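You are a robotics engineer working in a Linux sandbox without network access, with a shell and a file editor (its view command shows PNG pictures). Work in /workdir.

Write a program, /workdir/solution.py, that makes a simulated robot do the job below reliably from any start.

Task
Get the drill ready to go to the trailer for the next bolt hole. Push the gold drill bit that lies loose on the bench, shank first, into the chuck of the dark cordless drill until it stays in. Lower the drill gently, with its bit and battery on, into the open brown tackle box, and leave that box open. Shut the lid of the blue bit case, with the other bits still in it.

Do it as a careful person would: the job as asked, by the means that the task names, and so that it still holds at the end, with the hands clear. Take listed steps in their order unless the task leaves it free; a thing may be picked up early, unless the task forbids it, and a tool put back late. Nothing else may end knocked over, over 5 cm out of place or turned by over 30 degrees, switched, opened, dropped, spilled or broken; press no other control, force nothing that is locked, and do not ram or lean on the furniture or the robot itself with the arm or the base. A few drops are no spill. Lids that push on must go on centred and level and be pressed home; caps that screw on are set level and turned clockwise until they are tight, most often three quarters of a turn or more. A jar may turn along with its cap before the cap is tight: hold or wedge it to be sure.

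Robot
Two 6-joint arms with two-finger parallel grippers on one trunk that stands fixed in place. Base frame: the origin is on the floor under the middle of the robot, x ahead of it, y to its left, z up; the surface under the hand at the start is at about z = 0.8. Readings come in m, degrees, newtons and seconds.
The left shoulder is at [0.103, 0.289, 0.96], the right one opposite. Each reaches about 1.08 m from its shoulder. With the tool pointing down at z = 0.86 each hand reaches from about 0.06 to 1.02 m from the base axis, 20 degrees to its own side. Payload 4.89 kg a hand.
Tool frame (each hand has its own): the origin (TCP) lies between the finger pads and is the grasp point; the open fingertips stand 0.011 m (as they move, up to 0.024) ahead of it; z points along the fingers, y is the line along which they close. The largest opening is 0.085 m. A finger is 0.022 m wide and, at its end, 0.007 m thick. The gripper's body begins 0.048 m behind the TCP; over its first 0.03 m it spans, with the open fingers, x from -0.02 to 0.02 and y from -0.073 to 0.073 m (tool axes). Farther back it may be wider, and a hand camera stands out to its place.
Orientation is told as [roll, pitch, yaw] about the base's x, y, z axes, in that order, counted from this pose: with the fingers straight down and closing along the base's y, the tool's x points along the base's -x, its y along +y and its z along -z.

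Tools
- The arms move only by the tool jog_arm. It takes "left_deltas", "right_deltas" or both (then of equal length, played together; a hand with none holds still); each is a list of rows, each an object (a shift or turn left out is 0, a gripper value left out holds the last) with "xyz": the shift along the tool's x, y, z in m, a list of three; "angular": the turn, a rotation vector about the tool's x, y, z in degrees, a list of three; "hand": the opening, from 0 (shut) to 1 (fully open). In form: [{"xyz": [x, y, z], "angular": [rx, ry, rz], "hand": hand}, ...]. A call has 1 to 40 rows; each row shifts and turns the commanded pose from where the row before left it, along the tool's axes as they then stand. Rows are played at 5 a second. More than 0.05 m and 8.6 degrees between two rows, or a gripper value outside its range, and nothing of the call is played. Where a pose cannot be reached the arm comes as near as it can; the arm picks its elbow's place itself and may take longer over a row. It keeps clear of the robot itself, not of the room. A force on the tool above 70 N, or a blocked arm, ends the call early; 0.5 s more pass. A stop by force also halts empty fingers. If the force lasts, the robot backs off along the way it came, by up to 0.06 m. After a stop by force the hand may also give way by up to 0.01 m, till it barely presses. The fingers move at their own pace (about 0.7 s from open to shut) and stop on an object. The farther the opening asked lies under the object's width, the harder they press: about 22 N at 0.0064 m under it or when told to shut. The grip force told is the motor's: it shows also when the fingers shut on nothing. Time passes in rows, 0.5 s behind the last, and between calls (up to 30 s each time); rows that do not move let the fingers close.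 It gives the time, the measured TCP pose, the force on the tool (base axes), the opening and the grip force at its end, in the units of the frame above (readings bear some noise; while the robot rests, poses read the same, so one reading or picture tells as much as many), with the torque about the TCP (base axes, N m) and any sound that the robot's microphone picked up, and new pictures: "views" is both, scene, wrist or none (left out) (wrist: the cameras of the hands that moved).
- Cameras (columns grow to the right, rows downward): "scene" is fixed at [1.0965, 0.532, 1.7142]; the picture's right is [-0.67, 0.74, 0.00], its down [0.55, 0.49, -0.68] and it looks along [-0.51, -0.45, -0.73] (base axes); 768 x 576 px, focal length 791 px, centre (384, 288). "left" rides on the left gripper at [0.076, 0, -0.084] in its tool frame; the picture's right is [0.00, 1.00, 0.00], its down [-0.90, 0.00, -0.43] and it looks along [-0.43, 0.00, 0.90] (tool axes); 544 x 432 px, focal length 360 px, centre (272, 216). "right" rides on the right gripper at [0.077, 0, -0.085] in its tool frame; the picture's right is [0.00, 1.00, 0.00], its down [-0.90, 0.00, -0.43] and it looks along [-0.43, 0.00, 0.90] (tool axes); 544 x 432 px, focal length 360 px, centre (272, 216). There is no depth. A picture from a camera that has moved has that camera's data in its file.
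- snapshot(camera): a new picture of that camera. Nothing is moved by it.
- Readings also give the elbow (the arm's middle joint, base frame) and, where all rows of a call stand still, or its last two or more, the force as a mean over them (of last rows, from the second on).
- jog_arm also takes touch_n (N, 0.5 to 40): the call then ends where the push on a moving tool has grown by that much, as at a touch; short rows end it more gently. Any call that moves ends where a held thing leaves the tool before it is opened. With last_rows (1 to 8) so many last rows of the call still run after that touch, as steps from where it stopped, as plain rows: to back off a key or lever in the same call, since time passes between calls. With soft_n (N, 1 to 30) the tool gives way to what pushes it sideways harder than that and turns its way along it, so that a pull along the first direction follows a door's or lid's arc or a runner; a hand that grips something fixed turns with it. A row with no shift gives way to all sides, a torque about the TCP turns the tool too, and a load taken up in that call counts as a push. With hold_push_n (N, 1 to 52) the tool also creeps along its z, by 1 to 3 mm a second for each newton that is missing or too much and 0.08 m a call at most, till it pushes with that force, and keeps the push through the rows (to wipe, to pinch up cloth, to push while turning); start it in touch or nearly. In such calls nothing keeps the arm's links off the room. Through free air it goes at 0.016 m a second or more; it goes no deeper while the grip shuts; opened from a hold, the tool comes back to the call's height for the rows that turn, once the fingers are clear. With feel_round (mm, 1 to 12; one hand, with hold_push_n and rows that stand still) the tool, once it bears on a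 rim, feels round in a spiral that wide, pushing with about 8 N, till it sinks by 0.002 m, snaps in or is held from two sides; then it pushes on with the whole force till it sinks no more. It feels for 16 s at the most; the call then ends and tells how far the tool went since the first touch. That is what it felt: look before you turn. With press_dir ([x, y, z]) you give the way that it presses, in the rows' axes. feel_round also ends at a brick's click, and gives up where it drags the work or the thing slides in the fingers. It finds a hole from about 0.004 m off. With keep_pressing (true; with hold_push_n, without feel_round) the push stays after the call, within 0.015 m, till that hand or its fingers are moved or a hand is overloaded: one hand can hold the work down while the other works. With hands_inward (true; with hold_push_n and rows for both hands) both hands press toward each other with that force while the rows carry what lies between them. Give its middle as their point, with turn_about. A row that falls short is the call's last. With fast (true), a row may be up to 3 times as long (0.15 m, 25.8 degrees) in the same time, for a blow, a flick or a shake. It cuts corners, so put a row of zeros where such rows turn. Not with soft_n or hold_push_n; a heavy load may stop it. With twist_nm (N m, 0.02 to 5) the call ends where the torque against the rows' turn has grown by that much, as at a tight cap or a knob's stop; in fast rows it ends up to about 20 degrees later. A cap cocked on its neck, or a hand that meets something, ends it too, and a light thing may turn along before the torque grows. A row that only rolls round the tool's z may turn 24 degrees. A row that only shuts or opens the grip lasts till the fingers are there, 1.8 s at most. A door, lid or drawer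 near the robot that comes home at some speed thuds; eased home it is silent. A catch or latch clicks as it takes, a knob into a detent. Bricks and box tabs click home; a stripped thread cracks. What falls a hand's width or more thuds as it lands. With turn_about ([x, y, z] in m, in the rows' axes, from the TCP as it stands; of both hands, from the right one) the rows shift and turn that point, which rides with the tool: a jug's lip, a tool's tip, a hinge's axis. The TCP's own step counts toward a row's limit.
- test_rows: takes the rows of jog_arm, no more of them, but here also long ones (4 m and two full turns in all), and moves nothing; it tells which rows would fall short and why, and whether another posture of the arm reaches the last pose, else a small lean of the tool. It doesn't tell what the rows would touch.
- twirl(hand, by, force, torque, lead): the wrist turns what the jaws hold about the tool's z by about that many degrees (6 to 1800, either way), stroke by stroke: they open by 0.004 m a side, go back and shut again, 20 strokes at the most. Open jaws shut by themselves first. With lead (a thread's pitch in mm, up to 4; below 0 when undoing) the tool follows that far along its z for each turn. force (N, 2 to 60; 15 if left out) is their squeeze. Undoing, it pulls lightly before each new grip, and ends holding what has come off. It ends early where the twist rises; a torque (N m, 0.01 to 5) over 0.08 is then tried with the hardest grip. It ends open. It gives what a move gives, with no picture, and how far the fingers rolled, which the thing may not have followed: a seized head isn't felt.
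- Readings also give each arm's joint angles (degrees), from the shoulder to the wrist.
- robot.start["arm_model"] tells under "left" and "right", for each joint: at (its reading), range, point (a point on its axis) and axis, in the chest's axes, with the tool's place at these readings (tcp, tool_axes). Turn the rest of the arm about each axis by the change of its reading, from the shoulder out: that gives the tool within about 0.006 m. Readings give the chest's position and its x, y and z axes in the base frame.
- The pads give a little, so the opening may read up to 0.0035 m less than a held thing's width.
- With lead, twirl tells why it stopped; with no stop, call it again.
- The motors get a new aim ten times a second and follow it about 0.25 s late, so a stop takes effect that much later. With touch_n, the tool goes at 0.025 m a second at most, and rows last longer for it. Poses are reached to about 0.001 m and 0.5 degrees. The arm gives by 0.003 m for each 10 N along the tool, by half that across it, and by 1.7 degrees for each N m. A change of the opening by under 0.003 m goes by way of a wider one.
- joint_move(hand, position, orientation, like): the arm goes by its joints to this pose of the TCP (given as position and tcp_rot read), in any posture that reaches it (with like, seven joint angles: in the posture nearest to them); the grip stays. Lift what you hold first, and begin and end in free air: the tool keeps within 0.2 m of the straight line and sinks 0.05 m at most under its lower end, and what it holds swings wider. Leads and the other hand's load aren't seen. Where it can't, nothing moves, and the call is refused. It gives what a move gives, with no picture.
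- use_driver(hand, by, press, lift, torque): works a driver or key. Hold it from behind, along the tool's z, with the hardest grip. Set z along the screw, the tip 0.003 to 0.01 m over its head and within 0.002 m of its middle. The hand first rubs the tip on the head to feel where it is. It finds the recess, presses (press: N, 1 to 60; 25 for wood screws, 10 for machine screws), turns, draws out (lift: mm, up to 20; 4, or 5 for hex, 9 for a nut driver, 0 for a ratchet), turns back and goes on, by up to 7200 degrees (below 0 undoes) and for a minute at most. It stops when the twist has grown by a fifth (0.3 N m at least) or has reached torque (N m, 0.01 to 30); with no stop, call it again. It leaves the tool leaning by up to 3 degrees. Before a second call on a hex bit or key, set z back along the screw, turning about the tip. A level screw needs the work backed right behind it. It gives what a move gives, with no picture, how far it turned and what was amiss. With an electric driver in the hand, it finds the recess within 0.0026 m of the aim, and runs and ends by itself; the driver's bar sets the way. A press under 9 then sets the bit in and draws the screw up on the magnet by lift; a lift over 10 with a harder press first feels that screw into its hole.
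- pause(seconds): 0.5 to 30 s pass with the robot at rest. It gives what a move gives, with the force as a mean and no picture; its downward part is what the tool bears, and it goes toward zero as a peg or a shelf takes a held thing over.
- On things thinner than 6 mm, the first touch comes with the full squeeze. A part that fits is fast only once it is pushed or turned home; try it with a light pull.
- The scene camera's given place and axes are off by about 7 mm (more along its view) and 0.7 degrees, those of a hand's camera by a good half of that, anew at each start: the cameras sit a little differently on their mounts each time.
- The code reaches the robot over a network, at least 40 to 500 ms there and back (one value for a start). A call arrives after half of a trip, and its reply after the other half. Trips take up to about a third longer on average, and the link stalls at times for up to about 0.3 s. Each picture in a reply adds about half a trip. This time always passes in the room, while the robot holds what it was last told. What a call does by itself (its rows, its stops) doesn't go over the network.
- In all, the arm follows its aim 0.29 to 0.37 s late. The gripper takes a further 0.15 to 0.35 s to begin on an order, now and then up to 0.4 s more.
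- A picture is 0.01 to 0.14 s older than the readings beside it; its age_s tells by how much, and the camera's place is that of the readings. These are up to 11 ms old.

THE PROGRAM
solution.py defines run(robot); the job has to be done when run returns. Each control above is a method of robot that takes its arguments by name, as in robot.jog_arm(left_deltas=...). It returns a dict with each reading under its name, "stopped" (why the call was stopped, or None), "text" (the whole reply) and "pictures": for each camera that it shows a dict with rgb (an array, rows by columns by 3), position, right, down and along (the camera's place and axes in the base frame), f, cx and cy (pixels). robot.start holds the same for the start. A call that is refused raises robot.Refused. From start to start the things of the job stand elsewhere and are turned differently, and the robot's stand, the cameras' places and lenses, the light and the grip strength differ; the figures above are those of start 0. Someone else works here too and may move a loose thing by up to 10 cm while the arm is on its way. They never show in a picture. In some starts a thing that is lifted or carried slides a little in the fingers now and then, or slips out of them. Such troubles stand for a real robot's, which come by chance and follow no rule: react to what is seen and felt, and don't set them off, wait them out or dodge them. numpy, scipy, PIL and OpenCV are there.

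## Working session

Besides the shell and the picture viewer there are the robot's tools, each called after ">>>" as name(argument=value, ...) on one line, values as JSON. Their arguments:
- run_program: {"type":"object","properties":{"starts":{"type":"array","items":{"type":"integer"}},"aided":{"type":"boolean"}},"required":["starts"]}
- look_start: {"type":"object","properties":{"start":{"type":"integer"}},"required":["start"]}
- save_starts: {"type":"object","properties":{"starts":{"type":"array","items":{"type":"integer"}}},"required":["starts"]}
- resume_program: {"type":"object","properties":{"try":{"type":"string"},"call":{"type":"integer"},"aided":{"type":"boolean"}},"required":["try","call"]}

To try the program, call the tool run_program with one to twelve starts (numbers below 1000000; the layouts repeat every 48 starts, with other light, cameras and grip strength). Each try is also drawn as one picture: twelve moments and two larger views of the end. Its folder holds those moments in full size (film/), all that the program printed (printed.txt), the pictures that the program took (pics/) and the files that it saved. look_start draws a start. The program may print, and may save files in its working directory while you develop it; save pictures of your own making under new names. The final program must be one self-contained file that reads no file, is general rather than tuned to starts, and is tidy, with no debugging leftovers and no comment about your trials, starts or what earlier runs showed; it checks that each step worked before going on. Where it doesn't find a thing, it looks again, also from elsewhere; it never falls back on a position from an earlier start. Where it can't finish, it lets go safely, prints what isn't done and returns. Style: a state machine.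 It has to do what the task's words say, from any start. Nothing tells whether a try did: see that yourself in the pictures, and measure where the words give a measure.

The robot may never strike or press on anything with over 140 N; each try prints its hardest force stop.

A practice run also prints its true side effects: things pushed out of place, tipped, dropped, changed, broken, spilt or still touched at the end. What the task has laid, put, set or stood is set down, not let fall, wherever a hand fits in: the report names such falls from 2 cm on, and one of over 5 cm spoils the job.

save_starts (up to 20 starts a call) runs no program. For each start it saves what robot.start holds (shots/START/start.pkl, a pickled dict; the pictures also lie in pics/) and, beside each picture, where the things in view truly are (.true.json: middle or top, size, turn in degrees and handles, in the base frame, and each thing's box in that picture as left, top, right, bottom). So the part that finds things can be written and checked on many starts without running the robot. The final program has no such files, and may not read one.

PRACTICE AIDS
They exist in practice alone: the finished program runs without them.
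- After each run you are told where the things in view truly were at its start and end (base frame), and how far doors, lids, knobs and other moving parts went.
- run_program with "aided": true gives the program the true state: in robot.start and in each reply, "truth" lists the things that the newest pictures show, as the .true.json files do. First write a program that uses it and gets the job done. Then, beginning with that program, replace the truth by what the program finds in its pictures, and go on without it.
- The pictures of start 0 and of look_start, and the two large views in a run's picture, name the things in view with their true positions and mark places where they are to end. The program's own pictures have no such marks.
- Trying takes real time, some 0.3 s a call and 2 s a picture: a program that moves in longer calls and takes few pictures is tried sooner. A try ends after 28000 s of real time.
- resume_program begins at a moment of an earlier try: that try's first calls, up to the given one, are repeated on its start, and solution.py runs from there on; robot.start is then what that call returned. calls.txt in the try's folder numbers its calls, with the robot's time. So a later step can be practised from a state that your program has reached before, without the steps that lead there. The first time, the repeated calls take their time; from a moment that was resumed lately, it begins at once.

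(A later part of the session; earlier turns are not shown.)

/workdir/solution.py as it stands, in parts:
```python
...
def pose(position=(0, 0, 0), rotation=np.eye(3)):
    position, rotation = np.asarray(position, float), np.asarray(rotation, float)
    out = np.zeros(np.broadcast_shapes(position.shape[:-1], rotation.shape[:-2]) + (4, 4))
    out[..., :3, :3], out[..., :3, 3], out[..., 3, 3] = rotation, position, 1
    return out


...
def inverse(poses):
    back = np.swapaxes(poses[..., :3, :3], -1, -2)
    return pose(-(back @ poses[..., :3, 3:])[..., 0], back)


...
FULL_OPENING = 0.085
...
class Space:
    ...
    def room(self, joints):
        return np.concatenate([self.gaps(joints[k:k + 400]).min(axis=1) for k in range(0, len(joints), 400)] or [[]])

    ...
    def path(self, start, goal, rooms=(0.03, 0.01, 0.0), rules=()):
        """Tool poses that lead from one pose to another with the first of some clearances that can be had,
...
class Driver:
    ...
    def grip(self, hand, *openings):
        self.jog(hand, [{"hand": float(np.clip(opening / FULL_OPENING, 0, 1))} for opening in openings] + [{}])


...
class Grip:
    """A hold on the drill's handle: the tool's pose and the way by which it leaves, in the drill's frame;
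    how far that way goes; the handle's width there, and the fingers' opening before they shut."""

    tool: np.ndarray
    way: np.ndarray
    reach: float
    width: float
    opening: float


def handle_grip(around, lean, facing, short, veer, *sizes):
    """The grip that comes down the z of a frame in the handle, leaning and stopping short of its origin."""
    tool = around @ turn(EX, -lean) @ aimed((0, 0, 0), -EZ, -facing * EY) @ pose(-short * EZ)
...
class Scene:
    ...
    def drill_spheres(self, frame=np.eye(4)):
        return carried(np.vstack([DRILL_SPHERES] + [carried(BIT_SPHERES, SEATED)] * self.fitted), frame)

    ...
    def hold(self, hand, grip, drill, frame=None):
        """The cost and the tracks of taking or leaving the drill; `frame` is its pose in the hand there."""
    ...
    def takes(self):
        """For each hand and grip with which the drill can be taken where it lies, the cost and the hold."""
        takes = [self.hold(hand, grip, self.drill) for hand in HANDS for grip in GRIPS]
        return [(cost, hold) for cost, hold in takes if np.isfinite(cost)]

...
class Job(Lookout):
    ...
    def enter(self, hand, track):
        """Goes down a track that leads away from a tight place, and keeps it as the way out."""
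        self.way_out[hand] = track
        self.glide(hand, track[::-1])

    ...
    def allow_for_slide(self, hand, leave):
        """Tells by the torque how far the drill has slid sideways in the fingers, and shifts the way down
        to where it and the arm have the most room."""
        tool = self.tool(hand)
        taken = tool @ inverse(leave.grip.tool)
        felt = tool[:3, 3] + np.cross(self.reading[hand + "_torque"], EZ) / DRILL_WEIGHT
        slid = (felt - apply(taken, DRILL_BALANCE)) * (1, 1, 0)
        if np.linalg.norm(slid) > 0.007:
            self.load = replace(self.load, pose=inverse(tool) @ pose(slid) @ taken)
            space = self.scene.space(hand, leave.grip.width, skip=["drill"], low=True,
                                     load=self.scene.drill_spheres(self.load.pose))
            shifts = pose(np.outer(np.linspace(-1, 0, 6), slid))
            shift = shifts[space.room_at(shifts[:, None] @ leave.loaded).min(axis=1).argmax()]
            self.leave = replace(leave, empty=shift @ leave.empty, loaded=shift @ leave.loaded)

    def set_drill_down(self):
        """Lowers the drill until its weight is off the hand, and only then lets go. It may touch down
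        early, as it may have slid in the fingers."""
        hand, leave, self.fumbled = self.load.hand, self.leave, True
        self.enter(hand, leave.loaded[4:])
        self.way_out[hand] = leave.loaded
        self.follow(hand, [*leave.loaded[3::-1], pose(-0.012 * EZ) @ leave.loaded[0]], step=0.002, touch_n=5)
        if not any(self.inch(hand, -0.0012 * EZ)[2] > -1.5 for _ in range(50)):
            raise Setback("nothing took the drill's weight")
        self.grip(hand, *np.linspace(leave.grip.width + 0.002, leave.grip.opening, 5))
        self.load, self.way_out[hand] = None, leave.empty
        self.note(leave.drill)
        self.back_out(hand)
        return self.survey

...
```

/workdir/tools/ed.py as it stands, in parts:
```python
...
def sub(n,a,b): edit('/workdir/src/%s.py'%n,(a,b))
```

```bash
cd /workdir; cat src/i_lookout.py; cat tools/mk.sh; cat tools/ed.py
```

```text
# ======================================================================================
# Looking and getting about: keeps the scene up to date and moves the arms through it.
# ======================================================================================

UNEXPLORED = [block((0.3, -0.7, 0.6), (1.5, 0.7, 1.0)), block((0.45, -0.55, 0.6), (1.5, 0.12, 1.31))]
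SAFE_HEIGHT = 1.36
SLIDE = 0.035  # how much lower than it was taken the drill may come to hang
# Places to look from, as (x, y, z, yaw, pitch) of the left hand; each further round takes the next ones.
LOOKOUTS = [[(0.58, 0.40, 1.36, -80, 0), (0.48, 0.06, 1.36, 10, 0)],
            [(0.34, 0.14, 1.36, -20, -8), (0.68, 0.20, 1.37, -40, 15)],
            [(0.42, 0.28, 1.42, -60, -15), (0.76, 0.20, 1.37, -10, 28)]]
LEAST_SUPPORT, FAIR_SUPPORT, GOOD_SUPPORT = 0.4, 0.6, 0.7
LEAST_BIT_SCORE, LEAST_BIT_SIGN = 0.3, 0.085


@dataclass(frozen=True)
class Load:
    """What a hand holds, and that thing's pose in the tool frame."""

    hand: str
    kind: str
    pose: np.ndarray


def shift_between(one, other):
    """How far the farthest corner of a thing lies from its counterpart."""
    return np.linalg.norm(np.vstack(one.hulls) - np.vstack(other.hulls), axis=1).max()


class Lookout(Driver):
    """Knows the scene (None until it is explored) and the load, if a hand holds one."""

    def __init__(self, robot):
        super().__init__(robot)
        self.cameras = {hand: Camera() for hand in HANDS}
        self.scene, self.load = None, None

    def holds(self, kind):
        return self.load is not None and self.load.kind == kind

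    def free_hands(self):
        return [hand for hand in HANDS if self.load is None or self.load.hand != hand]

    def load_frame(self):
        return self.tool(self.load.hand) @ self.load.pose

    def space(self, hand):
        """The room for one arm as things stand, with what either hand holds."""
        partner, options = other_hand(hand), {}
        if self.scene is None:
            return Space(hand, UNEXPLORED + grown(arm_blocks(partner, self.tool(partner)), ARMS_APART),
                         self.opening(hand))
        if self.load is not None:
            drill = self.holds("drill")
            if self.load.hand == hand:
                options["load"] = carried(self.scene.drill_spheres() if drill else BIT_SPHERES, self.load.pose)
            else:
                options["extra"] = moved(BLOCKS[self.load.kind], self.load_frame()) + moved(
                    [BIT_BLOCK] * self.scene.fitted, self.load_frame() @ SEATED)
            options["skip"] = ["drill"] * drill
        return self.scene.space(hand, self.opening(hand), self.tool(partner), **options)

    def route(self, space, goal):
        """A path for a hand, or None. Where that can be done, the bit is carried over the bare bench,
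        and the drill about level and so high that it may slide down in the fingers."""
        ends = np.array([self.tool(space.hand), goal])

        def rule(measure, enough, slack):
            wanted = min(enough, *measure(ends)) - slack
            return lambda tools: measure(tools) > wanted

        if space.hand in self.free_hands():
            return space.path(*ends)
        if self.holds("drill"):
            rules = [rule(lambda tools: space.room_at(pose(-SLIDE * EZ) @ tools), 0.018, 0.008),
                     rule(lambda tools: tools[:, :3, 2] @ -EZ, np.cos(np.radians(30)), 0.1)]
        else:
            middle = apply(self.load.pose, BIT_LENGTH / 2 * EZ)
            rules = [rule(lambda tools: self.scene.over_bench(apply(tools, middle)), 0.06, 0.008)]
        path = space.path(*ends, (0.03, 0.01), rules)
        return space.path(*ends) if path is None else path

    def travel(self, hand, goal):
        """Moves a hand to a pose through free air, feeling its way where it is tight; tells whether there is a way."""
        if np.all(np.less(gap(self.tool(hand), goal), (0.002, 1))):
            return True
        space = self.space(hand)
        path = self.route(space, goal)
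        if path is None:
            return False
        pace = 1.0 if hand in self.free_hands() else 0.6
        tight = binary_dilation(space.room_at(path) < 0.02, iterations=3)
        for stretch in np.split(np.arange(len(path)), 1 + np.nonzero(np.diff(tight))[0]):
            if tight[stretch[0]]:
                self.lead(hand, path[stretch], 0.12, step=0.01, angle=3, touch_n=6)
            else:
                self.lead(hand, path[stretch], step=0.04 * pace, angle=7.5 * pace)
        return True

    def go(self, hand, goal):
        if not self.travel(hand, goal):
            raise Setback(f"no way for the {hand} hand")

    def park(self, *hands):
        for hand in [hand for hand in hands if not self.travel(hand, PARKED[hand])]:
            self.go(hand, PARKED[hand])

    def look(self, hand):
        partner = other_hand(hand)
        self.reading = self.robot.pause(seconds=0.5)
        picture = self.robot.snapshot(camera=hand)["pictures"][hand]
        view = View(self.cameras[hand], picture, self.opening(hand),
                    arm_hulls(partner, self.tool(partner), self.opening(partner)))
        self.drift[hand] = view.tool @ inverse(self.tool_as_read(hand))
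        return view

    def look_round(self, hands, places):
        """Views from where the hands park and from further places high over the bench."""
        views = []
        self.park(*hands)
        for hand in hands:
            views.append(self.look(hand))
            for place in places:
                if self.travel(hand, hand_over(hand, *place)):
                    views.append(self.look(hand))
            self.park(hand)
        return views

    def look_at(self, hand, target, cost_of):
        """A close and unhindered view of a point, as a list of one or none; `cost_of` rates lines of sight."""
        options = itertools.product((0.26, 0.36, 0.5), range(0, 360, 15), (5, 20, 35, 50, 65))
        distance, bearing, tilt = np.array(list(options)).T
        sights = turn(EZ, bearing) @ turn(EY, -tilt) @ aimed((0, 0, 0), -EZ, EY)
        cameras = pose(target) @ sights @ pose(-np.outer(distance, EZ))
        tools, eyes = cameras @ inverse(CAMERA_MOUNT), cameras[:, :3, 3]
        partner = other_hand(hand)
        arm = arm_hulls(partner, self.tool(partner), self.opening(partner))
        walls = [corners(solid) for solid in self.scene.box.blocks + self.scene.case.blocks[1:]]
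        costs = 10 * distance + cost_of(cameras[:, :3, 2]) + shortage(self.space(hand).room_at(tools) - 0.025)
        for aside in 0.02 * np.vstack([np.eye(3), -np.eye(3)]):
            costs += 3 * blocked(target + aside, eyes, arm + walls) + blocked(target + aside, 2 * target - eyes, arm)
        for k in np.argsort(costs)[:6]:
            if np.isfinite(costs[k]) and self.travel(hand, tools[k]):
                return [self.look(hand)]
        return []

    def look_down_on(self, hands, thing):
        """Close views from straight above a thing's place."""
        views, target = [], np.array([*thing.place[:2], BOX_RIM - 0.02])
        for hand in hands:
            views += self.look_at(hand, target, lambda rays: 20 * (1 + rays[:, 2]))
            self.park(hand)
        return views

    def sees_bit_in_chuck(self, views):
        """Whether the bit stands in the chuck; where the views do not show it, the hands take closer ones."""
        drill, others, close = self.scene.drill.frame, self.hulls_but("drill"), []

        def cost_of(rays):
            return 8 * np.abs(rays @ drill[:3, 2]) + sum(6 * (rays @ view.frame[:3, 2]) ** 8 for view in close)

        def seen():
            return any(bit_sign(drill, view, others) > LEAST_BIT_SIGN for view in views + close)

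        for hand in HANDS * 2:
            if not seen():
                close += self.look_at(hand, apply(drill, 0.06 * EZ), cost_of)
                self.park(hand)
        return seen()

    def hulls_but(self, kind):
        """The hulls of what may hide a thing."""
        scene = self.scene
        things = [thing for thing in (scene.wood, scene.case) if thing.kind != kind]
        hulls = [hull for thing in things for hull in thing.hulls]
        hulls += [] if kind == "box" else [corners(solid) for solid in scene.box.blocks]
        frame = self.load_frame() if self.holds("drill") else scene.drill.frame
        return hulls + ([] if kind == "drill" else [apply(frame, hull) for hull in DRILL_HULLS])

    def loose_kinds(self):
        """The things that stand free and may be moved by someone else."""
        return [kind for kind in ["box", "case", "drill"] + ["bit"] * (not self.scene.fitted) if not self.holds(kind)]

    def boxed(self, kind):
        """Whether a thing is taken to lie in the box, whose walls hide much of it."""
        thing = getattr(self.scene, kind)
        return kind in ("drill", "bit") and thing is not None and not self.holds(kind) and bool(
            self.scene.in_box(thing.frame, HANDLE_MIDDLE if kind == "drill" else BIT_LENGTH / 2 * EZ))

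    def note(self, thing):
        self.scene = replace(self.scene, **{thing.kind: thing})

    def explore(self, places):
        """Calibrates the cameras and finds the large things from scratch; gives the views taken for it."""
        self.cameras = {hand: Camera() for hand in HANDS}
        calibration, views = Calibration(self.cameras.values()), self.look_round(HANDS, places)
        for camera in self.cameras.values():
            own = [view for view in views if view.camera is camera]
            camera.cast = colour_cast(own)
            calibration.add_fingers(own)
        calibration.solve()
        things = [find("wood", views)]
        for kind in ("box", "case", "drill"):
            things.append(find(kind, views, things[0], [hull for thing in things for hull in thing.hulls]))
        self.scene = Scene(**{thing.kind: thing for thing in things})
        on_bench = self.hulls_but("wood") + self.scene.box.hulls
        for view in views:
            calibration.add_bench(view, bare_bench(view, self.scene.wood, on_bench))
        calibration.solve()
        for thing in things:
            self.note(refined(thing, views, self.hulls_but(thing.kind)))
        if min(self.scene.wood.support, self.scene.box.support) < LEAST_SUPPORT:
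            self.scene = None
            raise Setback("the bench and the box are not plainly seen")
        return views

    def locate_bit(self, views):
        """Notes where the loose bit lies in the views, and tells whether it was seen."""
        others, drill = self.hulls_but("bit"), self.scene.drill
        standing = [apply(drill.frame @ SEATED, BIT_HULL)] * (drill.rest == ON_BACK)
        bit, score = find_bit(views, self.scene.wood, others + standing)
        bit = replace(bit, rest=int(self.scene.in_box(bit.frame, BIT_LENGTH / 2 * EZ)))
        bit = shank_first(refined(bit, views, others, reaches=(5, 3, 3)), views, others)
        self.scene = replace(self.scene, bit=bit if score > LEAST_BIT_SCORE else None)
        return self.scene.bit is not None

    def locate(self, kind, views, enough):
        """Notes where a thing is in the views, and tells whether enough of its outline was seen."""
        if kind == "bit":
            return self.locate_bit(views)
        known, others = getattr(self.scene, kind), self.hulls_but(kind)
        thing = refined(known, views, others)
        if thing.support < (LEAST_SUPPORT if self.boxed(kind) else GOOD_SUPPORT):
            thing = find(kind, views, self.scene.wood, others, [thing])
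        if thing.support < (LEAST_SUPPORT if self.boxed(kind) else enough):
            return False
        near = refined(known, views, others, reaches=(4, 3), firmness=5)
        if known.support > GOOD_SUPPORT and near.support > 0.8 * thing.support and shift_between(known, near) < 0.008:
            thing = replace(near, support=known.support)
        self.note(thing)
        return True

    def locate_all(self, hands, views):
        """Adds views from more and more places until all loose things are seen; gives the kinds that are not."""
        missing = self.loose_kinds()
        for places in LOOKOUTS:
            if places is not LOOKOUTS[0]:
                views += self.look_round(hands, places)
            if places is LOOKOUTS[1] or any(self.boxed(kind) for kind in missing):
                views += self.look_down_on(hands, self.scene.box)
            if places is LOOKOUTS[1] and "drill" in missing and not self.boxed("drill"):
                views += self.look_down_on(hands, self.scene.drill)
            enough = LEAST_SUPPORT if places is LOOKOUTS[-1] else FAIR_SUPPORT
            missing = [kind for kind in missing if not self.locate(kind, views, enough)]
            if not missing:
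                break
        return missing

    def in_place(self, kind, views):
        """Whether the views agree with where a thing is taken to be, or cannot tell."""
        thing = getattr(self.scene, kind)
        if thing is None:
            return True
        others = self.hulls_but(kind)
        if sum(len(outline(view, thing.hulls, others)[0]) for view in views) < 20:
            return True
        seen = refined(thing, views, others, reaches=(6, 4, 3), firmness=1)
        return seen.support > LEAST_SUPPORT and shift_between(thing, seen) < 0.012

    def check_scene(self, idle, views=()):
        """Has the idle hand make sure that nothing has been moved; gives the views taken for it."""
        views = [*views, self.look(idle)]
        doubtful = [kind for kind in self.loose_kinds() if not self.boxed(kind) and not self.in_place(kind, views)]
        if doubtful:
            before = self.scene
            self.locate_all([idle], views + self.look_round([idle], LOOKOUTS[0]))
            for kind in doubtful:
                now = getattr(self.scene, kind)
                if now is None or shift_between(getattr(before, kind), now) > 0.012:
                    raise Setback(f"the {kind} is no longer where it was")
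        return views
#!/bin/bash
# "mk.sh dev" builds the program with the logging harness, "mk.sh" the plain one
cd /workdir
python - "$1" <<'PY'
import glob,sys,re,ast
src='\n\n'.join(open(f).read().rstrip('\n')+'\n' for f in sorted(glob.glob('src/[a-z]_*.py')))
if sys.argv[1]=='dev':
    job=src[src.index('class Job('):]
    names=[n for n in re.findall(r'    def (\w+)\(self\):',job) if re.search(r'self\.%s\b(?!\()'%n,job)]
    src+='\nSTATES=%r\n'%names+open('tools/dev2.py').read()
ast.parse(src); open('solution.py','w').write(src)
PY
def edit(p,*pairs):
    s=open(p).read()
    for a,b in pairs:
        assert s.count(a)==1,(p,a,s.count(a))
        s=s.replace(a,b)
    open(p,'w').write(s)
def cut(p,a,b,new):
    s=open(p).read(); i=s.index(a); j=s.index(b,i) if b else len(s); open(p,'w').write(s[:i]+new+s[j:])
def sub(n,a,b): edit('/workdir/src/%s.py'%n,(a,b))
```

```bash
cd /workdir; cat src/c_things.py src/d_plan.py; cat tools/dev2.py; tail -60 solution.py
```

```text
# ======================================================================================
# The things of the job: their sizes and shapes, each in its own frame. Blocks stand for them
# in planning; hulls (the corners of convex parts) stand for them in pictures.
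# ======================================================================================

BENCH_Z = 0.8


def slab(low, high, rounding=0.0, frame=np.eye(4)):
    """The hull of a cuboid whose edges along z are rounded."""
    angles = np.radians(np.add.outer([0, 90, 180, 270], [0, 45, 90] if rounding else [45])).ravel()
    around = np.column_stack([np.cos(angles), np.sin(angles)])
    quarter = np.repeat([(1, 1), (0, 1), (0, 0), (1, 0)], len(around) // 4, axis=0)
    rim = np.where(quarter, np.subtract(high[:2], rounding), np.add(low[:2], rounding)) + rounding * around
    return apply(frame, [(x, y, z) for z in (low[2], high[2]) for x, y in rim])


def spindle(*stations, y=0.0):
    """The hull of a round body along z, from its (z, radius) stations."""
    return np.array([(radius * np.cos(a), y + radius * np.sin(a), z)
                     for z, radius in stations for a in np.arange(12) * np.pi / 6])


def prism(half_width, *outline):
    """The hull of an outline in (y, z), drawn out to both sides along x."""
    return np.array([(x, y, z) for x in (-half_width, half_width) for y, z in outline])


# The bench's frame lies at the inner foot of its backboard's free end; x runs along that board.
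# Its blocks are the top, the backboard and the steel post.
BENCH_TOP = slab((0.0, -0.80, BENCH_Z), (1.3, 0.0, BENCH_Z))
BOARD_HULLS = [slab((0, 0, BENCH_Z), (1.3, 0.025, BENCH_Z + 0.15))]
BENCH_BLOCKS = [block((-0.3, -1.2, 0.6), (2, 0.3, BENCH_Z)),
                block((-0.005, -0.005, 0.6), (2, 0.03, BENCH_Z + 0.155)),
                block((0.70, -0.40, BENCH_Z), (0.88, -0.26, BENCH_Z + 0.28))]

# The box's frame lies under its middle; x points to its hinge.
# Its blocks are the four walls, and the open lid with its tab and its handle.
BOX_X, BOX_Y, BOX_WALL, BOX_FLOOR, BOX_RIM = 0.130, 0.150, 0.004, BENCH_Z + 0.004, BENCH_Z + 0.19
BOX_LID = pose((0.127, 0, BOX_RIM + 0.015)) @ turn(EY, 98)
BOX_HULLS = [slab((-0.129, -0.149, BENCH_Z), (0.129, 0.149, BOX_RIM), 0.018),
             slab((-0.260, -0.147, -0.012), (0.0, 0.147, -0.002), 0.008, BOX_LID)]
BOX_BLOCKS = [block((-BOX_X, -BOX_Y, BENCH_Z), (BOX_WALL - BOX_X, BOX_Y, BOX_RIM)),
              block((BOX_X - BOX_WALL, -BOX_Y, BENCH_Z), (BOX_X + 0.005, BOX_Y, BOX_RIM + 0.015)),
              block((-BOX_X, -BOX_Y, BENCH_Z), (BOX_X, BOX_WALL - BOX_Y, BOX_RIM)),
              block((-BOX_X, BOX_Y - BOX_WALL, BENCH_Z), (BOX_X, BOX_Y, BOX_RIM)),
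              block((-0.266, -BOX_Y, -0.016), (0.004, BOX_Y, 0.004), BOX_LID),
              block((-0.282, -0.04, -0.016), (-0.25, 0.04, 0.004), BOX_LID),
              block((-0.145, -0.072, 0.0), (-0.112, 0.072, 0.048), BOX_LID)]

# The case's frame lies under the middle of its hinge; x points to its front.
CASE_HINGE, CASE_DEPTH, CASE_HALF = np.array([0, 0, BENCH_Z + 0.02]), 0.143, 0.085


def case_lid(angle):
    return pose(CASE_HINGE) @ turn(EY, -angle)


def case_hulls(angle):
    return [slab((0.003, -CASE_HALF, BENCH_Z), (CASE_DEPTH, CASE_HALF, BENCH_Z + 0.02), 0.014),
            slab((0.003, -CASE_HALF, 0.0), (CASE_DEPTH, CASE_HALF, 0.005), 0.010, case_lid(angle))]


def case_blocks(angle):
    return [block((-0.005, -0.088, BENCH_Z), (0.17, 0.088, BENCH_Z + 0.025)),
            block((0.0, -0.088, -0.004), (0.160, 0.088, 0.010), case_lid(angle))]


# The drill's frame lies in the chuck's mouth: z points out of the chuck, y away from the battery.
DRILL_HULLS = [
    spindle((0.0, 0.012), (-0.010, 0.017)),
    spindle((-0.010, 0.018), (-0.018, 0.020), (-0.053, 0.020)),
    spindle((-0.053, 0.023), (-0.080, 0.026)),
    spindle((-0.080, 0.027), (-0.100, 0.029), (-0.170, 0.028), (-0.181, 0.020), y=0.001),
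    slab((-0.017, -0.137, 0.020), (0.017, -0.091, 0.135), 0.016, turn(EX, 90)),
    prism(0.008, (-0.065, -0.090), (-0.065, -0.072), (-0.030, -0.066), (-0.030, -0.090)),
    prism(0.031, (-0.154, -0.124), (-0.154, -0.024), (-0.143, -0.027), (-0.135, -0.065), (-0.135, -0.124)),
    prism(0.037, (-0.205, -0.116), (-0.205, 0.001), (-0.180, 0.001), (-0.154, -0.027), (-0.154, -0.116))]
DRILL_BLOCKS = [
    block((-0.016, -0.016, -0.030), (0.016, 0.016, 0.0), rounding=0.008),
    block((-0.021, -0.021, -0.075), (0.021, 0.021, -0.008), rounding=0.015),
    block((-0.027, -0.027, -0.100), (0.027, 0.027, -0.052), rounding=0.015),
    block((-0.029, -0.030, -0.182), (0.029, 0.036, -0.080), rounding=0.015),
    block((-0.014, -0.040, -0.090), (0.014, -0.025, -0.058)),
    block((-0.031, -0.037, -0.106), (0.031, -0.027, -0.092)),
    block((-0.008, -0.066, -0.090), (0.008, -0.040, -0.070)),
    block((-0.031, -0.154, -0.125), (0.031, -0.131, -0.055)),
    block((-0.031, -0.154, -0.055), (0.031, -0.138, -0.024)),
    block((-0.037, -0.205, -0.116), (0.037, -0.154, -0.027)),
    block((-0.037, -0.205, -0.030), (0.037, -0.180, 0.001)),
    block((-0.037, -0.037, -0.020), (0.037, 0.0, 0.002), pose((0, -0.155, -0.026)) @ turn(EX, -45))]
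DRILL_WEIGHT, DRILL_BALANCE = 13.0, np.array([0, -0.103, -0.071])
DRILL_HANDLE = block((-0.0215, -0.140, -0.138), (0.0215, -0.020, -0.072), rounding=0.010)
DRILL_SPHERES = np.vstack(
    [beads((0, 0, -0.016), (0, 0, -0.060), 0.021, 3), beads((0, 0.002, -0.085), (0, 0.002, -0.157), 0.031, 5),
     beads((0, -0.045, -0.114), (0, -0.130, -0.114), 0.024, 4)]
    + [beads((x, *a), (x, *b), 0.012, count) for x in (-0.029, 0.029) for a, b, count in
       (((-0.197, -0.108), (-0.197, -0.007), 8), ((-0.182, -0.007), (-0.146, -0.034), 3),
        ((-0.172, -0.108), (-0.144, -0.116), 2))])
# The ways in which the drill can lie: on its back with the chuck up, on either side, or on its battery.
ON_BACK, UPRIGHT = 0, 3
DRILL_RESTS = [pose((0, 0, BENCH_Z + 0.176)) @ turn(EX, 18.9),
               *[pose((0, 0, BENCH_Z + 0.028)) @ turn(EY, side * 90) @ turn(EZ, -side * 3.3) for side in (-1, 1)],
               pose((0, 0, BENCH_Z + 0.205)) @ turn(EX, 90)]

# The bit's frame lies in the end of its shank; z points to its tip.
BIT_LENGTH, BIT_RADIUS, CHUCK_DEPTH = 0.116, 0.0045, 0.022
BIT_HULL = spindle((0, BIT_RADIUS), (BIT_LENGTH - 0.003, BIT_RADIUS), (BIT_LENGTH, 0.001))
BIT_BLOCK = rod((0, 0, 0), BIT_LENGTH * EZ, BIT_RADIUS)
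BIT_SPHERES = beads(0.004 * EZ, (BIT_LENGTH - 0.004) * EZ, BIT_RADIUS + 0.002, 10)
SEATED = pose((0, 0, -CHUCK_DEPTH))
# The loose bit lies on the bench, or in the box if it has fallen there.
BIT_RESTS = [pose((-BIT_LENGTH / 2, 0, floor + BIT_RADIUS)) @ turn(EY, 90) for floor in (BENCH_Z, BOX_FLOOR)]


# ======================================================================================
# Planning: clearance among cuboids, and paths through joint space.
# ======================================================================================

STAND = [block((-0.13, -0.56, 0.70), (0.17, 0.56, 0.80)), block((-0.13, -0.04, 0.8), (-0.05, 0.04, 2.0))]
JOINT_SWEEP = np.array([1.0, 1.0, 0.8, 0.5, 0.4, 0.2])


def arm_blocks(hand, tool):
    """An arm at rest as cuboids; the last of them holds its fingers."""
    links = forward(hand, joints_for(hand, tool[None]))[1][0]
    ends = np.cumsum([0] + [count for *_, count in LINKS])
    blocks = [rod(links[a], links[b - 1], LINK_RADII[a]) for a, b in zip(ends[:-1], ends[1:])]
    return blocks + [block((-0.056, -0.045, -0.16), (0.04, 0.045, -0.075), tool),
                     block((0.04, -0.025, -0.13), (0.107, 0.025, -0.075), tool),
                     block((-0.021, -0.075, -0.11), (0.021, 0.075, -0.048), tool),
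                     block((-0.021, -0.075, -0.048), (0.021, 0.075, 0.025), tool)]


def sphere_gaps(middles, radii, blocks):
    """For each row of spheres, the least gap to each cuboid that is anywhere near."""
    low, high = middles.min(axis=(0, 1)), middles.max(axis=(0, 1))
    middles, gaps = middles.astype(np.float32), [np.ones(len(middles))]
    for frame, half, rounding in blocks:
        axes = frame[:3, :3]
        if np.all(np.abs(((low + high) / 2 - frame[:3, 3]) @ axes) < half + (high - low) / 2 @ np.abs(axes) + 0.11):
            over = np.abs((middles - frame[:3, 3].astype(np.float32)) @ axes.astype(np.float32))
            over -= (half - rounding).astype(np.float32)
            inside = np.minimum(np.maximum(np.maximum(over[..., 0], over[..., 1]), over[..., 2]), 0)
            np.maximum(over, 0, out=over)
            distance = np.sqrt(np.einsum("...i,...i", over, over)) + inside
            gaps.append((distance - radii).min(axis=1) - rounding)
    return np.column_stack(gaps)


class Space:
    """One arm among obstacles. `load` is what it holds, as spheres in the tool frame;
    `touched` are obstacles that the fingers and the load, but nothing else, may meet;
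    `mishaps` are tool poses where something went wrong, and count as tight places, then as closed ones."""

    def __init__(self, hand, blocks, opening, load=(), touched=(), mishaps=()):
        self.hand, self.blocks, self.touched = hand, list(blocks) + STAND, list(touched)
        self.low, self.high = JOINT_LOW[hand], JOINT_HIGH[hand]
        self.mishaps = joints_for(hand, np.reshape(mishaps, (-1, 4, 4)))
        self.spheres = hand_spheres(opening)
        self.bulky = np.nonzero(self.spheres[:, 2] < -0.03)[0]
        self.outer = np.arange(0, len(self.spheres), 5)
        self.load = np.arange(len(self.spheres), len(self.spheres) + len(load))
        self.spheres = np.vstack([self.spheres, *load])

    def gaps(self, joints):
        """For rows of joint angles: the gaps beyond the margins to the obstacles, to the arm itself
        and to the joints' limits; -1 where out of range."""
        slack = np.column_stack([0.0015 * np.minimum(joints - self.low, self.high - joints),
                                 0.5 * (wrist_reach(joints) - 0.06)])
        valid = np.all(slack >= 0, axis=1)
        if not valid.any():
            return np.full((len(joints), 1), -1.0)
        tools, links = forward(self.hand, joints[valid])
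        spots, radii = apply(tools, self.spheres[:, :3]), self.spheres[:, 3]
        pairs = ((self.outer, slice(0, 24, 2), 0.020), (self.load, slice(0, 32), 0.030),
                 (self.load, slice(32, 35), 0.012))
        own = [(np.linalg.norm(spots[:, part, None] - links[:, None, reach], axis=-1)
                - radii[part, None] - LINK_RADII[reach]).min(axis=(1, 2), initial=1) - margin
               for part, reach, margin in pairs]
        repeats = np.all(np.abs(joints[valid, None] - self.mishaps) * JOINT_SWEEP < 6, axis=2).sum(axis=1)
        gaps = np.column_stack([sphere_gaps(links[:, 3:], LINK_RADII[3:] + ARM_MARGIN, self.blocks + self.touched),
                                sphere_gaps(spots, radii, self.blocks),
                                sphere_gaps(spots[:, self.bulky], radii[self.bulky], self.touched),
                                *own, slack[valid], 0.08 * 0.25 ** repeats - 0.002])
        out = np.full((len(joints), gaps.shape[1]), -1.0)
        out[valid] = gaps
        return out

    def room(self, joints):
        return np.concatenate([self.gaps(joints[k:k + 400]).min(axis=1) for k in range(0, len(joints), 400)] or [[]])

    def room_at(self, tools):
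        """The clearance at tool poses, in an array of any shape."""
        return self.room(joints_for(self.hand, tools.reshape(-1, 4, 4))).reshape(tools.shape[:-2])

    def escape(self, start, way, distance):
        """Tool poses that lead from a pose along a direction, swerving and tilting to keep some
        room, and the least room that they leave; they end early where none is left."""
        aside = np.vstack([np.zeros(3), *[k * aimed(EZ, way, np.array([1, 0.1, 0]))[:3, :2].T for k in (1, -1)]])
        shifts = pose(0.01 * unit(way) + 0.004 * aside)[:, None]
        tilts = np.array([np.eye(4)] + [turn(axis, k) for axis in np.eye(3) for k in (1.8, -1.8)])
        effort = np.add.outer(np.arange(5) > 0, 1.5 * (np.arange(7) > 0)).ravel() * 4e-6
        track, least = [start], float(self.room_at(start))
        while len(track) <= distance / 0.01 and least >= 0:
            options = (shifts @ track[-1] @ tilts).reshape(-1, 4, 4)
            gaps = self.gaps(joints_for(self.hand, options))
            best = np.argmin((np.maximum(0.018 - gaps, 0) ** 2 + np.maximum(0.004 - gaps, 0) * 0.05).sum(axis=1) + effort)
            track.append(options[best])
            least = min(least, gaps[best].min())
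        return np.array(track), least

    def path(self, start, goal, rooms=(0.03, 0.01, 0.0), rules=()):
        """Tool poses that lead from one pose to another with the first of some clearances that can be had,
        or None. Each of the `rules` tells for tool poses whether they may be passed."""
        ends = joints_for(self.hand, np.array([start, goal]))
        ends[0] = np.clip(ends[0], self.low, self.high)
        at_ends = self.room(ends)
        if np.isnan(ends).any() or at_ends[1] < 0:
            return None
        for room in rooms:
            def free(a, b):
                joints = self.between(a, b)
                away = np.abs((joints[:, None] - ends) * JOINT_SWEEP).max(axis=2)
                clear = self.room(joints) >= np.minimum(room, (at_ends - 0.002 + 0.0012 * away).min(axis=1))
                return np.all([clear] + [rule(forward(self.hand, joints)[0]) for rule in rules], axis=0)
            corners = self.search(ends, free)
            if corners is not None:
                joints = np.vstack([self.between(a, b) for a, b in zip(corners[:-1], corners[1:])])
                return forward(self.hand, joints)[0]
        return None

    @staticmethod
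    def between(a, b):
        count = int(np.abs((b - a) * JOINT_SWEEP).max() / 1.0) + 1
        return np.linspace(a, b, count + 1)[1:]

    def search(self, ends, free):
        """Grows a tree from either end until they join, then cuts the corners."""
        if free(*ends).all():
            return ends
        random = np.random.default_rng(0)
        low = np.maximum(self.low, ends.min(axis=0) - (30, 45, 35, 35, 35, 40))
        high = np.minimum(self.high, ends.max(axis=0) + (30, 10, 30, 35, 35, 40))
        trees = [[[ends[0]]], [[ends[1]]]]

        def grow(tree, target):
            branch = min(tree, key=lambda b: np.abs((b[-1] - target) * JOINT_SWEEP).sum())
            clear = free(branch[-1], target)
            reached = len(clear) if clear.all() else int(np.argmin(clear)) - 2
            if reached > 0:
                tree.append(branch + [self.between(branch[-1], target)[reached - 1]])
            return reached > 0, clear.all()

        for attempt in range(300):
            one, other = trees[attempt % 2], trees[1 - attempt % 2]
            if grow(one, random.uniform(low, high))[0] and grow(other, one[-1][-1])[1]:
                corners = trees[0][-1] + trees[1][-1][-2::-1]
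                break
        else:
            return None
        for _ in range(40):
            if len(corners) > 2:
                i, j = np.sort(random.choice(len(corners) - 1, 2, replace=False))
                a, b = (corners[k] + random.uniform() * (corners[k + 1] - corners[k]) for k in (i, j))
                if free(a, b).all():
                    corners = corners[:i + 1] + [a, b] + corners[j + 1:]
        return corners




# ---------------- development harness (not part of the final file) ----------------
import pickle, time, traceback, builtins
_TEXT=[]
def print(*a,**k): _TEXT.append(' '.join(str(x) for x in a))
np.set_printoptions(precision=2,suppress=True,linewidth=200)
def show(F): return '%s %s'%(np.round(F[:3,3]*1000,1),np.round(Rotation.from_matrix(F[:3,:3]).as_rotvec(degrees=True),1))
def drill_truth(T):
    c=T['drill chuck']; a=unit(c['axis']); m=np.array(c['pivot']); b=np.array(T['drill battery']['centre'])
    y=m-b; y=unit(y-a*(y@a)); return pose(m,np.column_stack([np.cross(y,a),y,a]))
class Tap:
    def __init__(s,robot): s.r=robot; s.n=0; s.T={}; s.last=None; s.Refused=robot.Refused; s.start=robot.start; s.job=None
    def __getattr__(s,k):
        f=getattr(s.r,k)
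        def g(**kw):
            r=f(**kw); s.n+=1; s.last=r
            if r.get('stopped'):
                print('   [%d] stop:'%s.n,r['stopped'][:110])
                h='left' if 'left_deltas' in kw else 'right'
                print('        touch_n',kw.get('touch_n'),'f',np.array(r[h+'_ft_force']),'tq',np.array(r[h+'_torque']),'w',r[h+'_gripper_width'],'g',r[h+'_grip_force'],'q',np.array(r[h+'_joint angles']))
            LOG.append(dict(kind='call',n=s.n,name=k,kw=kw,r={a:b for a,b in r.items() if a not in('pictures',)}))
            for l in r['text'].split('\n'):
                if l.startswith('heard'): print('   [%d]'%s.n,l)
            for t in r.get('truth') or []:
                o=s.T.get(t['name']); key='centre' if 'centre' in t else 'top'
                if o and not s.job.stowed and t['name'] in('large drill bit','black cordless drill','blue bit case','tackle box','brown tackle box') and key in o and (s.job.load is None or t['name'] not in ('large drill bit','black cordless drill')):
                    d=np.subtract(t[key],o[key])
                    if np.abs(d).max()>0.0025: print('   [%d] TRUE MOVE'%s.n,t['name'],d*1000,o.get('yaw'),t.get('yaw'))
                if o and t['name']=='drill chuck' and abs(t['now']-o['now'])>0.5: print('   [%d] CHUCK'%s.n,o['now'],t['now'])
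                s.T[t['name']]=t
            return r
        return g
LOG=[]
def _errors(job):
    T=job.robot.T; S=job.scene; out=[]
    if S is None: return ''
    B=T.get('tackle box')
    if B: out.append('box %s %.1f'%((np.array(S.box.place[:2])-B['top'][:2])*1000,(S.box.place[2]-B['yaw']+180)%360-180))
    L=T.get('blue bit case lid')
    if L: out.append('case %s lid %.1f/%.1f'%((np.array(S.case.place[:2])-L['pivot'][:2])*1000,S.case.place[3],L['now']))
    if 'drill chuck' in T and 'drill battery' in T: out.append('drill%d %s'%(S.drill.rest,show(inverse(drill_truth(T))@(job.load_frame() if job.holds('drill') else S.drill.frame))))
    b=T.get('large drill bit')
    if b and (S.bit is not None or job.holds('bit')): out.append('bit %s'%((apply(job.load_frame() if job.holds('bit') else S.bit.frame,0.058*EZ)-b['centre'])*1000))
    out.append('sup '+' '.join('%.2f'%t.support for t in (S.wood,S.box,S.case,S.drill,S.bit) if t is not None))
    return ' | '.join(out)
def _wrap(name):
    f=getattr(Job,name)
    def g(s,*a,**k):
        print('[%d] t=%.0f %s'%(s.robot.n,s.reading['time_s'],name),flush=True); t=time.process_time()
        LOG.append(dict(kind='state',name=name,n=s.robot.n,state=pickle.dumps(_state(s))))
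        try: r=f(s,*a,**k)
        except Setback: raise
        except Exception: print('Traceback',traceback.format_exc()[-900:]); raise
        if s.load is not None and s.robot.T: s.robot.snapshot(camera='scene')
        print('     ',_errors(s),'cpu %.0f'%(time.process_time()-t)); return r
    setattr(Job,name,g)
def _plain(o):
    if isinstance(o,(Thing,Scene,Load,Hold,Grip)): return (type(o).__name__,{k:_plain(v) for k,v in o.__dict__.items()})
    return o
def _state(s):
    d={k:_plain(v) for k,v in s.__dict__.items() if k not in('robot','reading','cameras','calibration')}
    d['cams']={h:(c.mount,c.cast) for h,c in s.cameras.items()}; d['tools']={h:s.tool(h) for h in HANDS}; d['openings']={h:s.opening(h) for h in HANDS}; return d
for _n in STATES: _wrap(_n)
_look=Job.look
def _logged(s,hand):
    v=_look(s,hand); r=s.robot.last; p=r['pictures'][hand]
    LOG.append(dict(kind='view',n=s.robot.n,camera=hand,pic={k:x for k,x in p.items() if k!='rgb'},png=cv2.imencode('.png',v.rgb)[1],tools={h:s.tool(h) for h in HANDS},truth=r.get('truth'),opening={h:s.opening(h) for h in HANDS},state=pickle.dumps(_state(s))))
    return v
Job.look=_logged
_hole=hole_in
_J=[]
def hole_in(view,chuck):
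    r=_hole(view,chuck); F=drill_truth(_J[0].robot.T) if 'drill chuck' in _J[0].robot.T and 'drill battery' in _J[0].robot.T else chuck
    print('      # hole',apply(inverse(F),r[0])*1000,'c %.2f cos %.2f'%(r[1],unit(r[0]-view.frame[:3,3])@chuck[:3,2])); return r
_sees=Job.sees_bit_in_chuck
def _sees_logged(s,views):
    n=s.robot.n; r=_sees(s,views); print('      # sign',r,s.robot.n-n,np.array([bit_sign(s.scene.drill.frame,v,s.hulls_but('drill')) for v in views])); return r
Job.sees_bit_in_chuck=_sees_logged
_push=Job.push_in
def _push_logged(s,hand,axis,n,steps):
    k=s.robot.n; r=_push(s,hand,axis,n,steps); F=s.scene.drill.frame
    print('      # push',n,'steps',s.robot.n-k,'end',apply(inverse(F),(s.load_frame() if s.load else s.tool(hand))[:3,3])*1000,'f',s.reading[hand+'_mean force']@F[:3,:3],'grip',hand,s.reading[hand+'_grip_force']); return r
Job.push_in=_push_logged
_allow=Job.allow_for_slide
def _allowed(s,hand,leave):
    _allow(s,hand,leave); print('      # slide',(s.load.pose@leave.grip.tool)[:3,3]*1000,'shift',(s.leave.loaded[0]-leave.loaded[0])[:3,3]*1000)
Job.allow_for_slide=_allowed
_route=Job.route
def _routed(s,space,goal):
    t=time.process_time(); q=_route(s,space,goal)
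    if s.holds('drill') and space.hand==s.load.hand and q is not None: print('      # route len %.2f tilt %.0f cpu %.0f'%(np.linalg.norm(np.diff(q[:,:3,3],axis=0),axis=1).sum(),np.degrees(np.arccos(-q[:,2,2].clip(-1,1))).max(),time.process_time()-t))
    return q
Job.route=_routed
_jog=Job.jog
def _jogged(s,hand,rows,**k):
    r=_jog(s,hand,rows,**k)
    if 'feel_round' in k: print('   FEEL',r)
    return r
Job.jog=_jogged
def run(robot):
    tap=Tap(robot); job=tap.job=Job(tap); _J[:]=[job]
    for t in robot.start.get('truth') or []: tap.T[t['name']]=t
    try: job.run()
    except Exception: print(traceback.format_exc()[-1500:])
    print('calls',tap.n,'setbacks',job.setbacks,'t %.0f'%job.reading['time_s'])
    pickle.dump(LOG,open('log.pkl','wb')); open('log.txt','w').write('\n'.join(_TEXT)+'\n')
    builtins.print(' / '.join(l.strip()[:90] for l in _TEXT if l.startswith(('Setback','The job','Not done','calls','Traceback')))[-450:])
    if isinstance(o,(Thing,Scene,Load,Hold,Grip)): return (type(o).__name__,{k:_plain(v) for k,v in o.__dict__.items()})
    return o
def _state(s):
    d={k:_plain(v) for k,v in s.__dict__.items() if k not in('robot','reading','cameras','calibration')}
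    d['cams']={h:(c.mount,c.cast) for h,c in s.cameras.items()}; d['tools']={h:s.tool(h) for h in HANDS}; d['openings']={h:s.opening(h) for h in HANDS}; return d
for _n in STATES: _wrap(_n)
_look=Job.look
def _logged(s,hand):
    v=_look(s,hand); r=s.robot.last; p=r['pictures'][hand]
    LOG.append(dict(kind='view',n=s.robot.n,camera=hand,pic={k:x for k,x in p.items() if k!='rgb'},png=cv2.imencode('.png',v.rgb)[1],tools={h:s.tool(h) for h in HANDS},truth=r.get('truth'),opening={h:s.opening(h) for h in HANDS},state=pickle.dumps(_state(s))))
    return v
Job.look=_logged
_hole=hole_in
_J=[]
def hole_in(view,chuck):
    r=_hole(view,chuck); F=drill_truth(_J[0].robot.T) if 'drill chuck' in _J[0].robot.T and 'drill battery' in _J[0].robot.T else chuck
    print('      # hole',apply(inverse(F),r[0])*1000,'c %.2f cos %.2f'%(r[1],unit(r[0]-view.frame[:3,3])@chuck[:3,2])); return r
_sees=Job.sees_bit_in_chuck
def _sees_logged(s,views):
    n=s.robot.n; r=_sees(s,views); print('      # sign',r,s.robot.n-n,np.array([bit_sign(s.scene.drill.frame,v,s.hulls_but('drill')) for v in views])); return r
Job.sees_bit_in_chuck=_sees_logged
_push=Job.push_in
def _push_logged(s,hand,axis,n,steps):
    k=s.robot.n; r=_push(s,hand,axis,n,steps); F=s.scene.drill.frame
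    print('      # push',n,'steps',s.robot.n-k,'end',apply(inverse(F),(s.load_frame() if s.load else s.tool(hand))[:3,3])*1000,'f',s.reading[hand+'_mean force']@F[:3,:3],'grip',hand,s.reading[hand+'_grip_force']); return r
Job.push_in=_push_logged
_allow=Job.allow_for_slide
def _allowed(s,hand,leave):
    _allow(s,hand,leave); print('      # slide',(s.load.pose@leave.grip.tool)[:3,3]*1000,'shift',(s.leave.loaded[0]-leave.loaded[0])[:3,3]*1000)
Job.allow_for_slide=_allowed
_route=Job.route
def _routed(s,space,goal):
    t=time.process_time(); q=_route(s,space,goal)
    if s.holds('drill') and space.hand==s.load.hand and q is not None: print('      # route len %.2f tilt %.0f cpu %.0f'%(np.linalg.norm(np.diff(q[:,:3,3],axis=0),axis=1).sum(),np.degrees(np.arccos(-q[:,2,2].clip(-1,1))).max(),time.process_time()-t))
    return q
Job.route=_routed
_jog=Job.jog
def _jogged(s,hand,rows,**k):
    r=_jog(s,hand,rows,**k)
    if 'feel_round' in k: print('   FEEL',r)
    return r
Job.jog=_jogged
def run(robot):
    tap=Tap(robot); job=tap.job=Job(tap); _J[:]=[job]
    for t in robot.start.get('truth') or []: tap.T[t['name']]=t
    try: job.run()
    except Exception: print(traceback.format_exc()[-1500:])
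    print('calls',tap.n,'setbacks',job.setbacks,'t %.0f'%job.reading['time_s'])
    pickle.dump(LOG,open('log.pkl','wb')); open('log.txt','w').write('\n'.join(_TEXT)+'\n')
    builtins.print(' / '.join(l.strip()[:90] for l in _TEXT if l.startswith(('Setback','The job','Not done','calls','Traceback')))[-450:])

_carry=Job.carry_drill; _DONE=[]
def _dropping(s):
    if s.scene.fitted and not _DONE:
        _DONE.append(1); h=s.load.hand
        s.follow(h,[pose(0.02*EZ)@s.tool(h)@turn(EX,30)])
        s.grip(h,0.085); s.follow(h,[pose(0.08*EZ)@s.tool(h)]); s.grip(h,0)
        raise Setback('INJECTED DROP')
    return _carry(s)
Job.carry_drill=_dropping
```

```bash
cd /workdir; tail -10 solution.py > tools/drop.py; cat tools/drop.py; cp -r src tmp/src_v9
cat > tmp/edit9.py <<'EOF'
import sys; sys.path.insert(0,'tools')
from ed import *
sub('j_job','''        """Tells by the torque how far the drill has slid sideways in the fingers, and shifts the way down
        to where it and the arm have the most room."""
''','''        """Tells by the torque how far the drill may have slid sideways in the fingers, and shifts the way down
        to where the arm and the drill, slid or not, have the most room."""
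''')
sub('j_job','''            self.load = replace(self.load, pose=inverse(tool) @ pose(slid) @ taken)
            space = self.scene.space(hand, leave.grip.width, skip=["drill"], low=True,
                                     load=self.scene.drill_spheres(self.load.pose))
            shifts = pose(np.outer(np.linspace(-1, 0, 6), slid))
''','''            either = np.vstack([self.scene.drill_spheres(inverse(tool) @ frame) for frame in (taken, pose(slid) @ taken)])
            space = self.scene.space(hand, leave.grip.width, skip=["drill"], low=True, load=either)
            shifts = pose(np.outer(np.linspace(0, -1, 7), slid))
''')
sub('j_job','''        self.enter(hand, leave.loaded[4:])
''','''        self.enter(hand, leave.loaded[5:])
''')
sub('j_job','''[*leave.loaded[3::-1], pose''','''[*leave.loaded[4::-1], pose''')
sub('j_job','''> -1.5 for _ in range(50))''','''> -1.5 for _ in range(60))''')
EOF
python tmp/edit9.py; cat tmp/p23.py; cat tmp/p22.py
```

```text
_carry=Job.carry_drill; _DONE=[]
def _dropping(s):
    if s.scene.fitted and not _DONE:
        _DONE.append(1); h=s.load.hand
        s.follow(h,[pose(0.02*EZ)@s.tool(h)@turn(EX,30)])
        s.grip(h,0.085); s.follow(h,[pose(0.08*EZ)@s.tool(h)]); s.grip(h,0)
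        raise Setback('INJECTED DROP')
    return _carry(s)
Job.carry_drill=_dropping
exec(open('/workdir/tools/vt.py').read())
import time
for s in range(48):
    L=layout(s)
    if L is None: continue
    th,bit=L
    if th['drill'].rest==0: continue
    c=apply(bit,0.058*EZ); S=Scene(bit=Thing('bit',(c[0],c[1],135.)),**th); out=[]; st={h:(0,None) for h in HANDS}
    for lean in (0,4,8,18):
        GRIPS=[handle_grip(pose((0, -0.104, -0.105)) @ turn(EX, -3.6) @ turn(EY, roll), lean, facing, 0.0, lean, 0.09, 0.067, FULL_OPENING) for roll in (-90, 90) for facing in (-1, 1)]
        tk=S.takes(); cost,m=S.best_restaging(tk,st)
        out.append('%d: take %.1f all %.1f'%(lean,min([c for c,_ in tk],default=np.inf),cost))
    print(s,' | '.join(out),flush=True)
import pickle,sys,numpy as np
exec(open('/workdir/tmp/final_v2.py').read())
np.set_printoptions(precision=2,suppress=True,linewidth=200)
def drill_truth(T):
    c=T['drill chuck']; a=unit(c['axis']); m=np.array(c['pivot']); b=np.array(T['drill battery']['centre'])
    y=m-b; y=unit(y-a*(y@a)); return pose(m,np.column_stack([np.cross(y,a),y,a]))
L=pickle.load(open(sys.argv[1]+'/log.pkl','rb')); a,b=int(sys.argv[2]),int(sys.argv[3]); h='left'
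for e in L:
    if e['kind']=='call' and a<=e['n']<=b and 'left_position' in e['r']:
        r=e['r']; T={t['name']:t for t in r.get('truth') or []}
        h='left' if 'left_deltas' in e['kw'] else 'right' if 'right_deltas' in e['kw'] else h
        tool=pose(r[h+'_position'],Rotation.from_euler('xyz',r[h+'_tcp_rot'],degrees=True).as_matrix()@TOOL_DOWN)
        if 'drill chuck' in T and 'drill battery' in T:
            D=drill_truth(T); G=inverse(D)@tool
            print(e['n'],h[0],'tcp',np.round(G[:3,3]*1000),'z',G[:3,2],'up',D[2,:3],'w',r[h+'_gripper_width'],r[h+'_grip_force'],'fz',r[h+'_ft_force'][2],'tq',np.array(r[h+'_torque']))
```

```bash
cd /workdir; cat > tmp/edit10.py <<'EOF'
import sys; sys.path.insert(0,'tools')
from ed import *
sub('h_tasks','''    how far that way goes; the handle's width there, and the fingers' opening before they shut."""
''','''    how far that way goes; the handle's width there; the fingers' opening before they shut; and a cost,
    as the handle twists in fingers that meet it askew."""
''')
sub('h_tasks','''    opening: float


def handle_grip(around, lean, facing, short, veer, *sizes):''','''    opening: float
    cost: float = 0.0


def handle_grip(around, lean, facing, short, veer, *sizes):''')
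sub('h_tasks','''                                    lean, facing, 0.0, lean, 0.09, 0.067, FULL_OPENING)
                        for roll in (-90, 90) for facing in (-1, 1) for lean in (8, 18)]''','''                                    lean, facing, 0.0, lean, 0.09, 0.067, FULL_OPENING, askew)
                        for roll in (-90, 90) for facing in (-1, 1) for lean, askew in ((8, 0), (18, 6))]''')
sub('h_tasks','''        return [(cost, hold) for cost, hold in takes if np.isfinite(cost)]''','''        return [(cost + hold.grip.cost, hold) for cost, hold in takes if np.isfinite(cost)]''')
EOF
python tmp/edit10.py; tools/mk.sh dev; cat tools/drop.py >> solution.py; python -c "
import ast;ast.parse(open('solution.py').read())"; awk 'length>125' src/*.py
```

```text
(no output)
```

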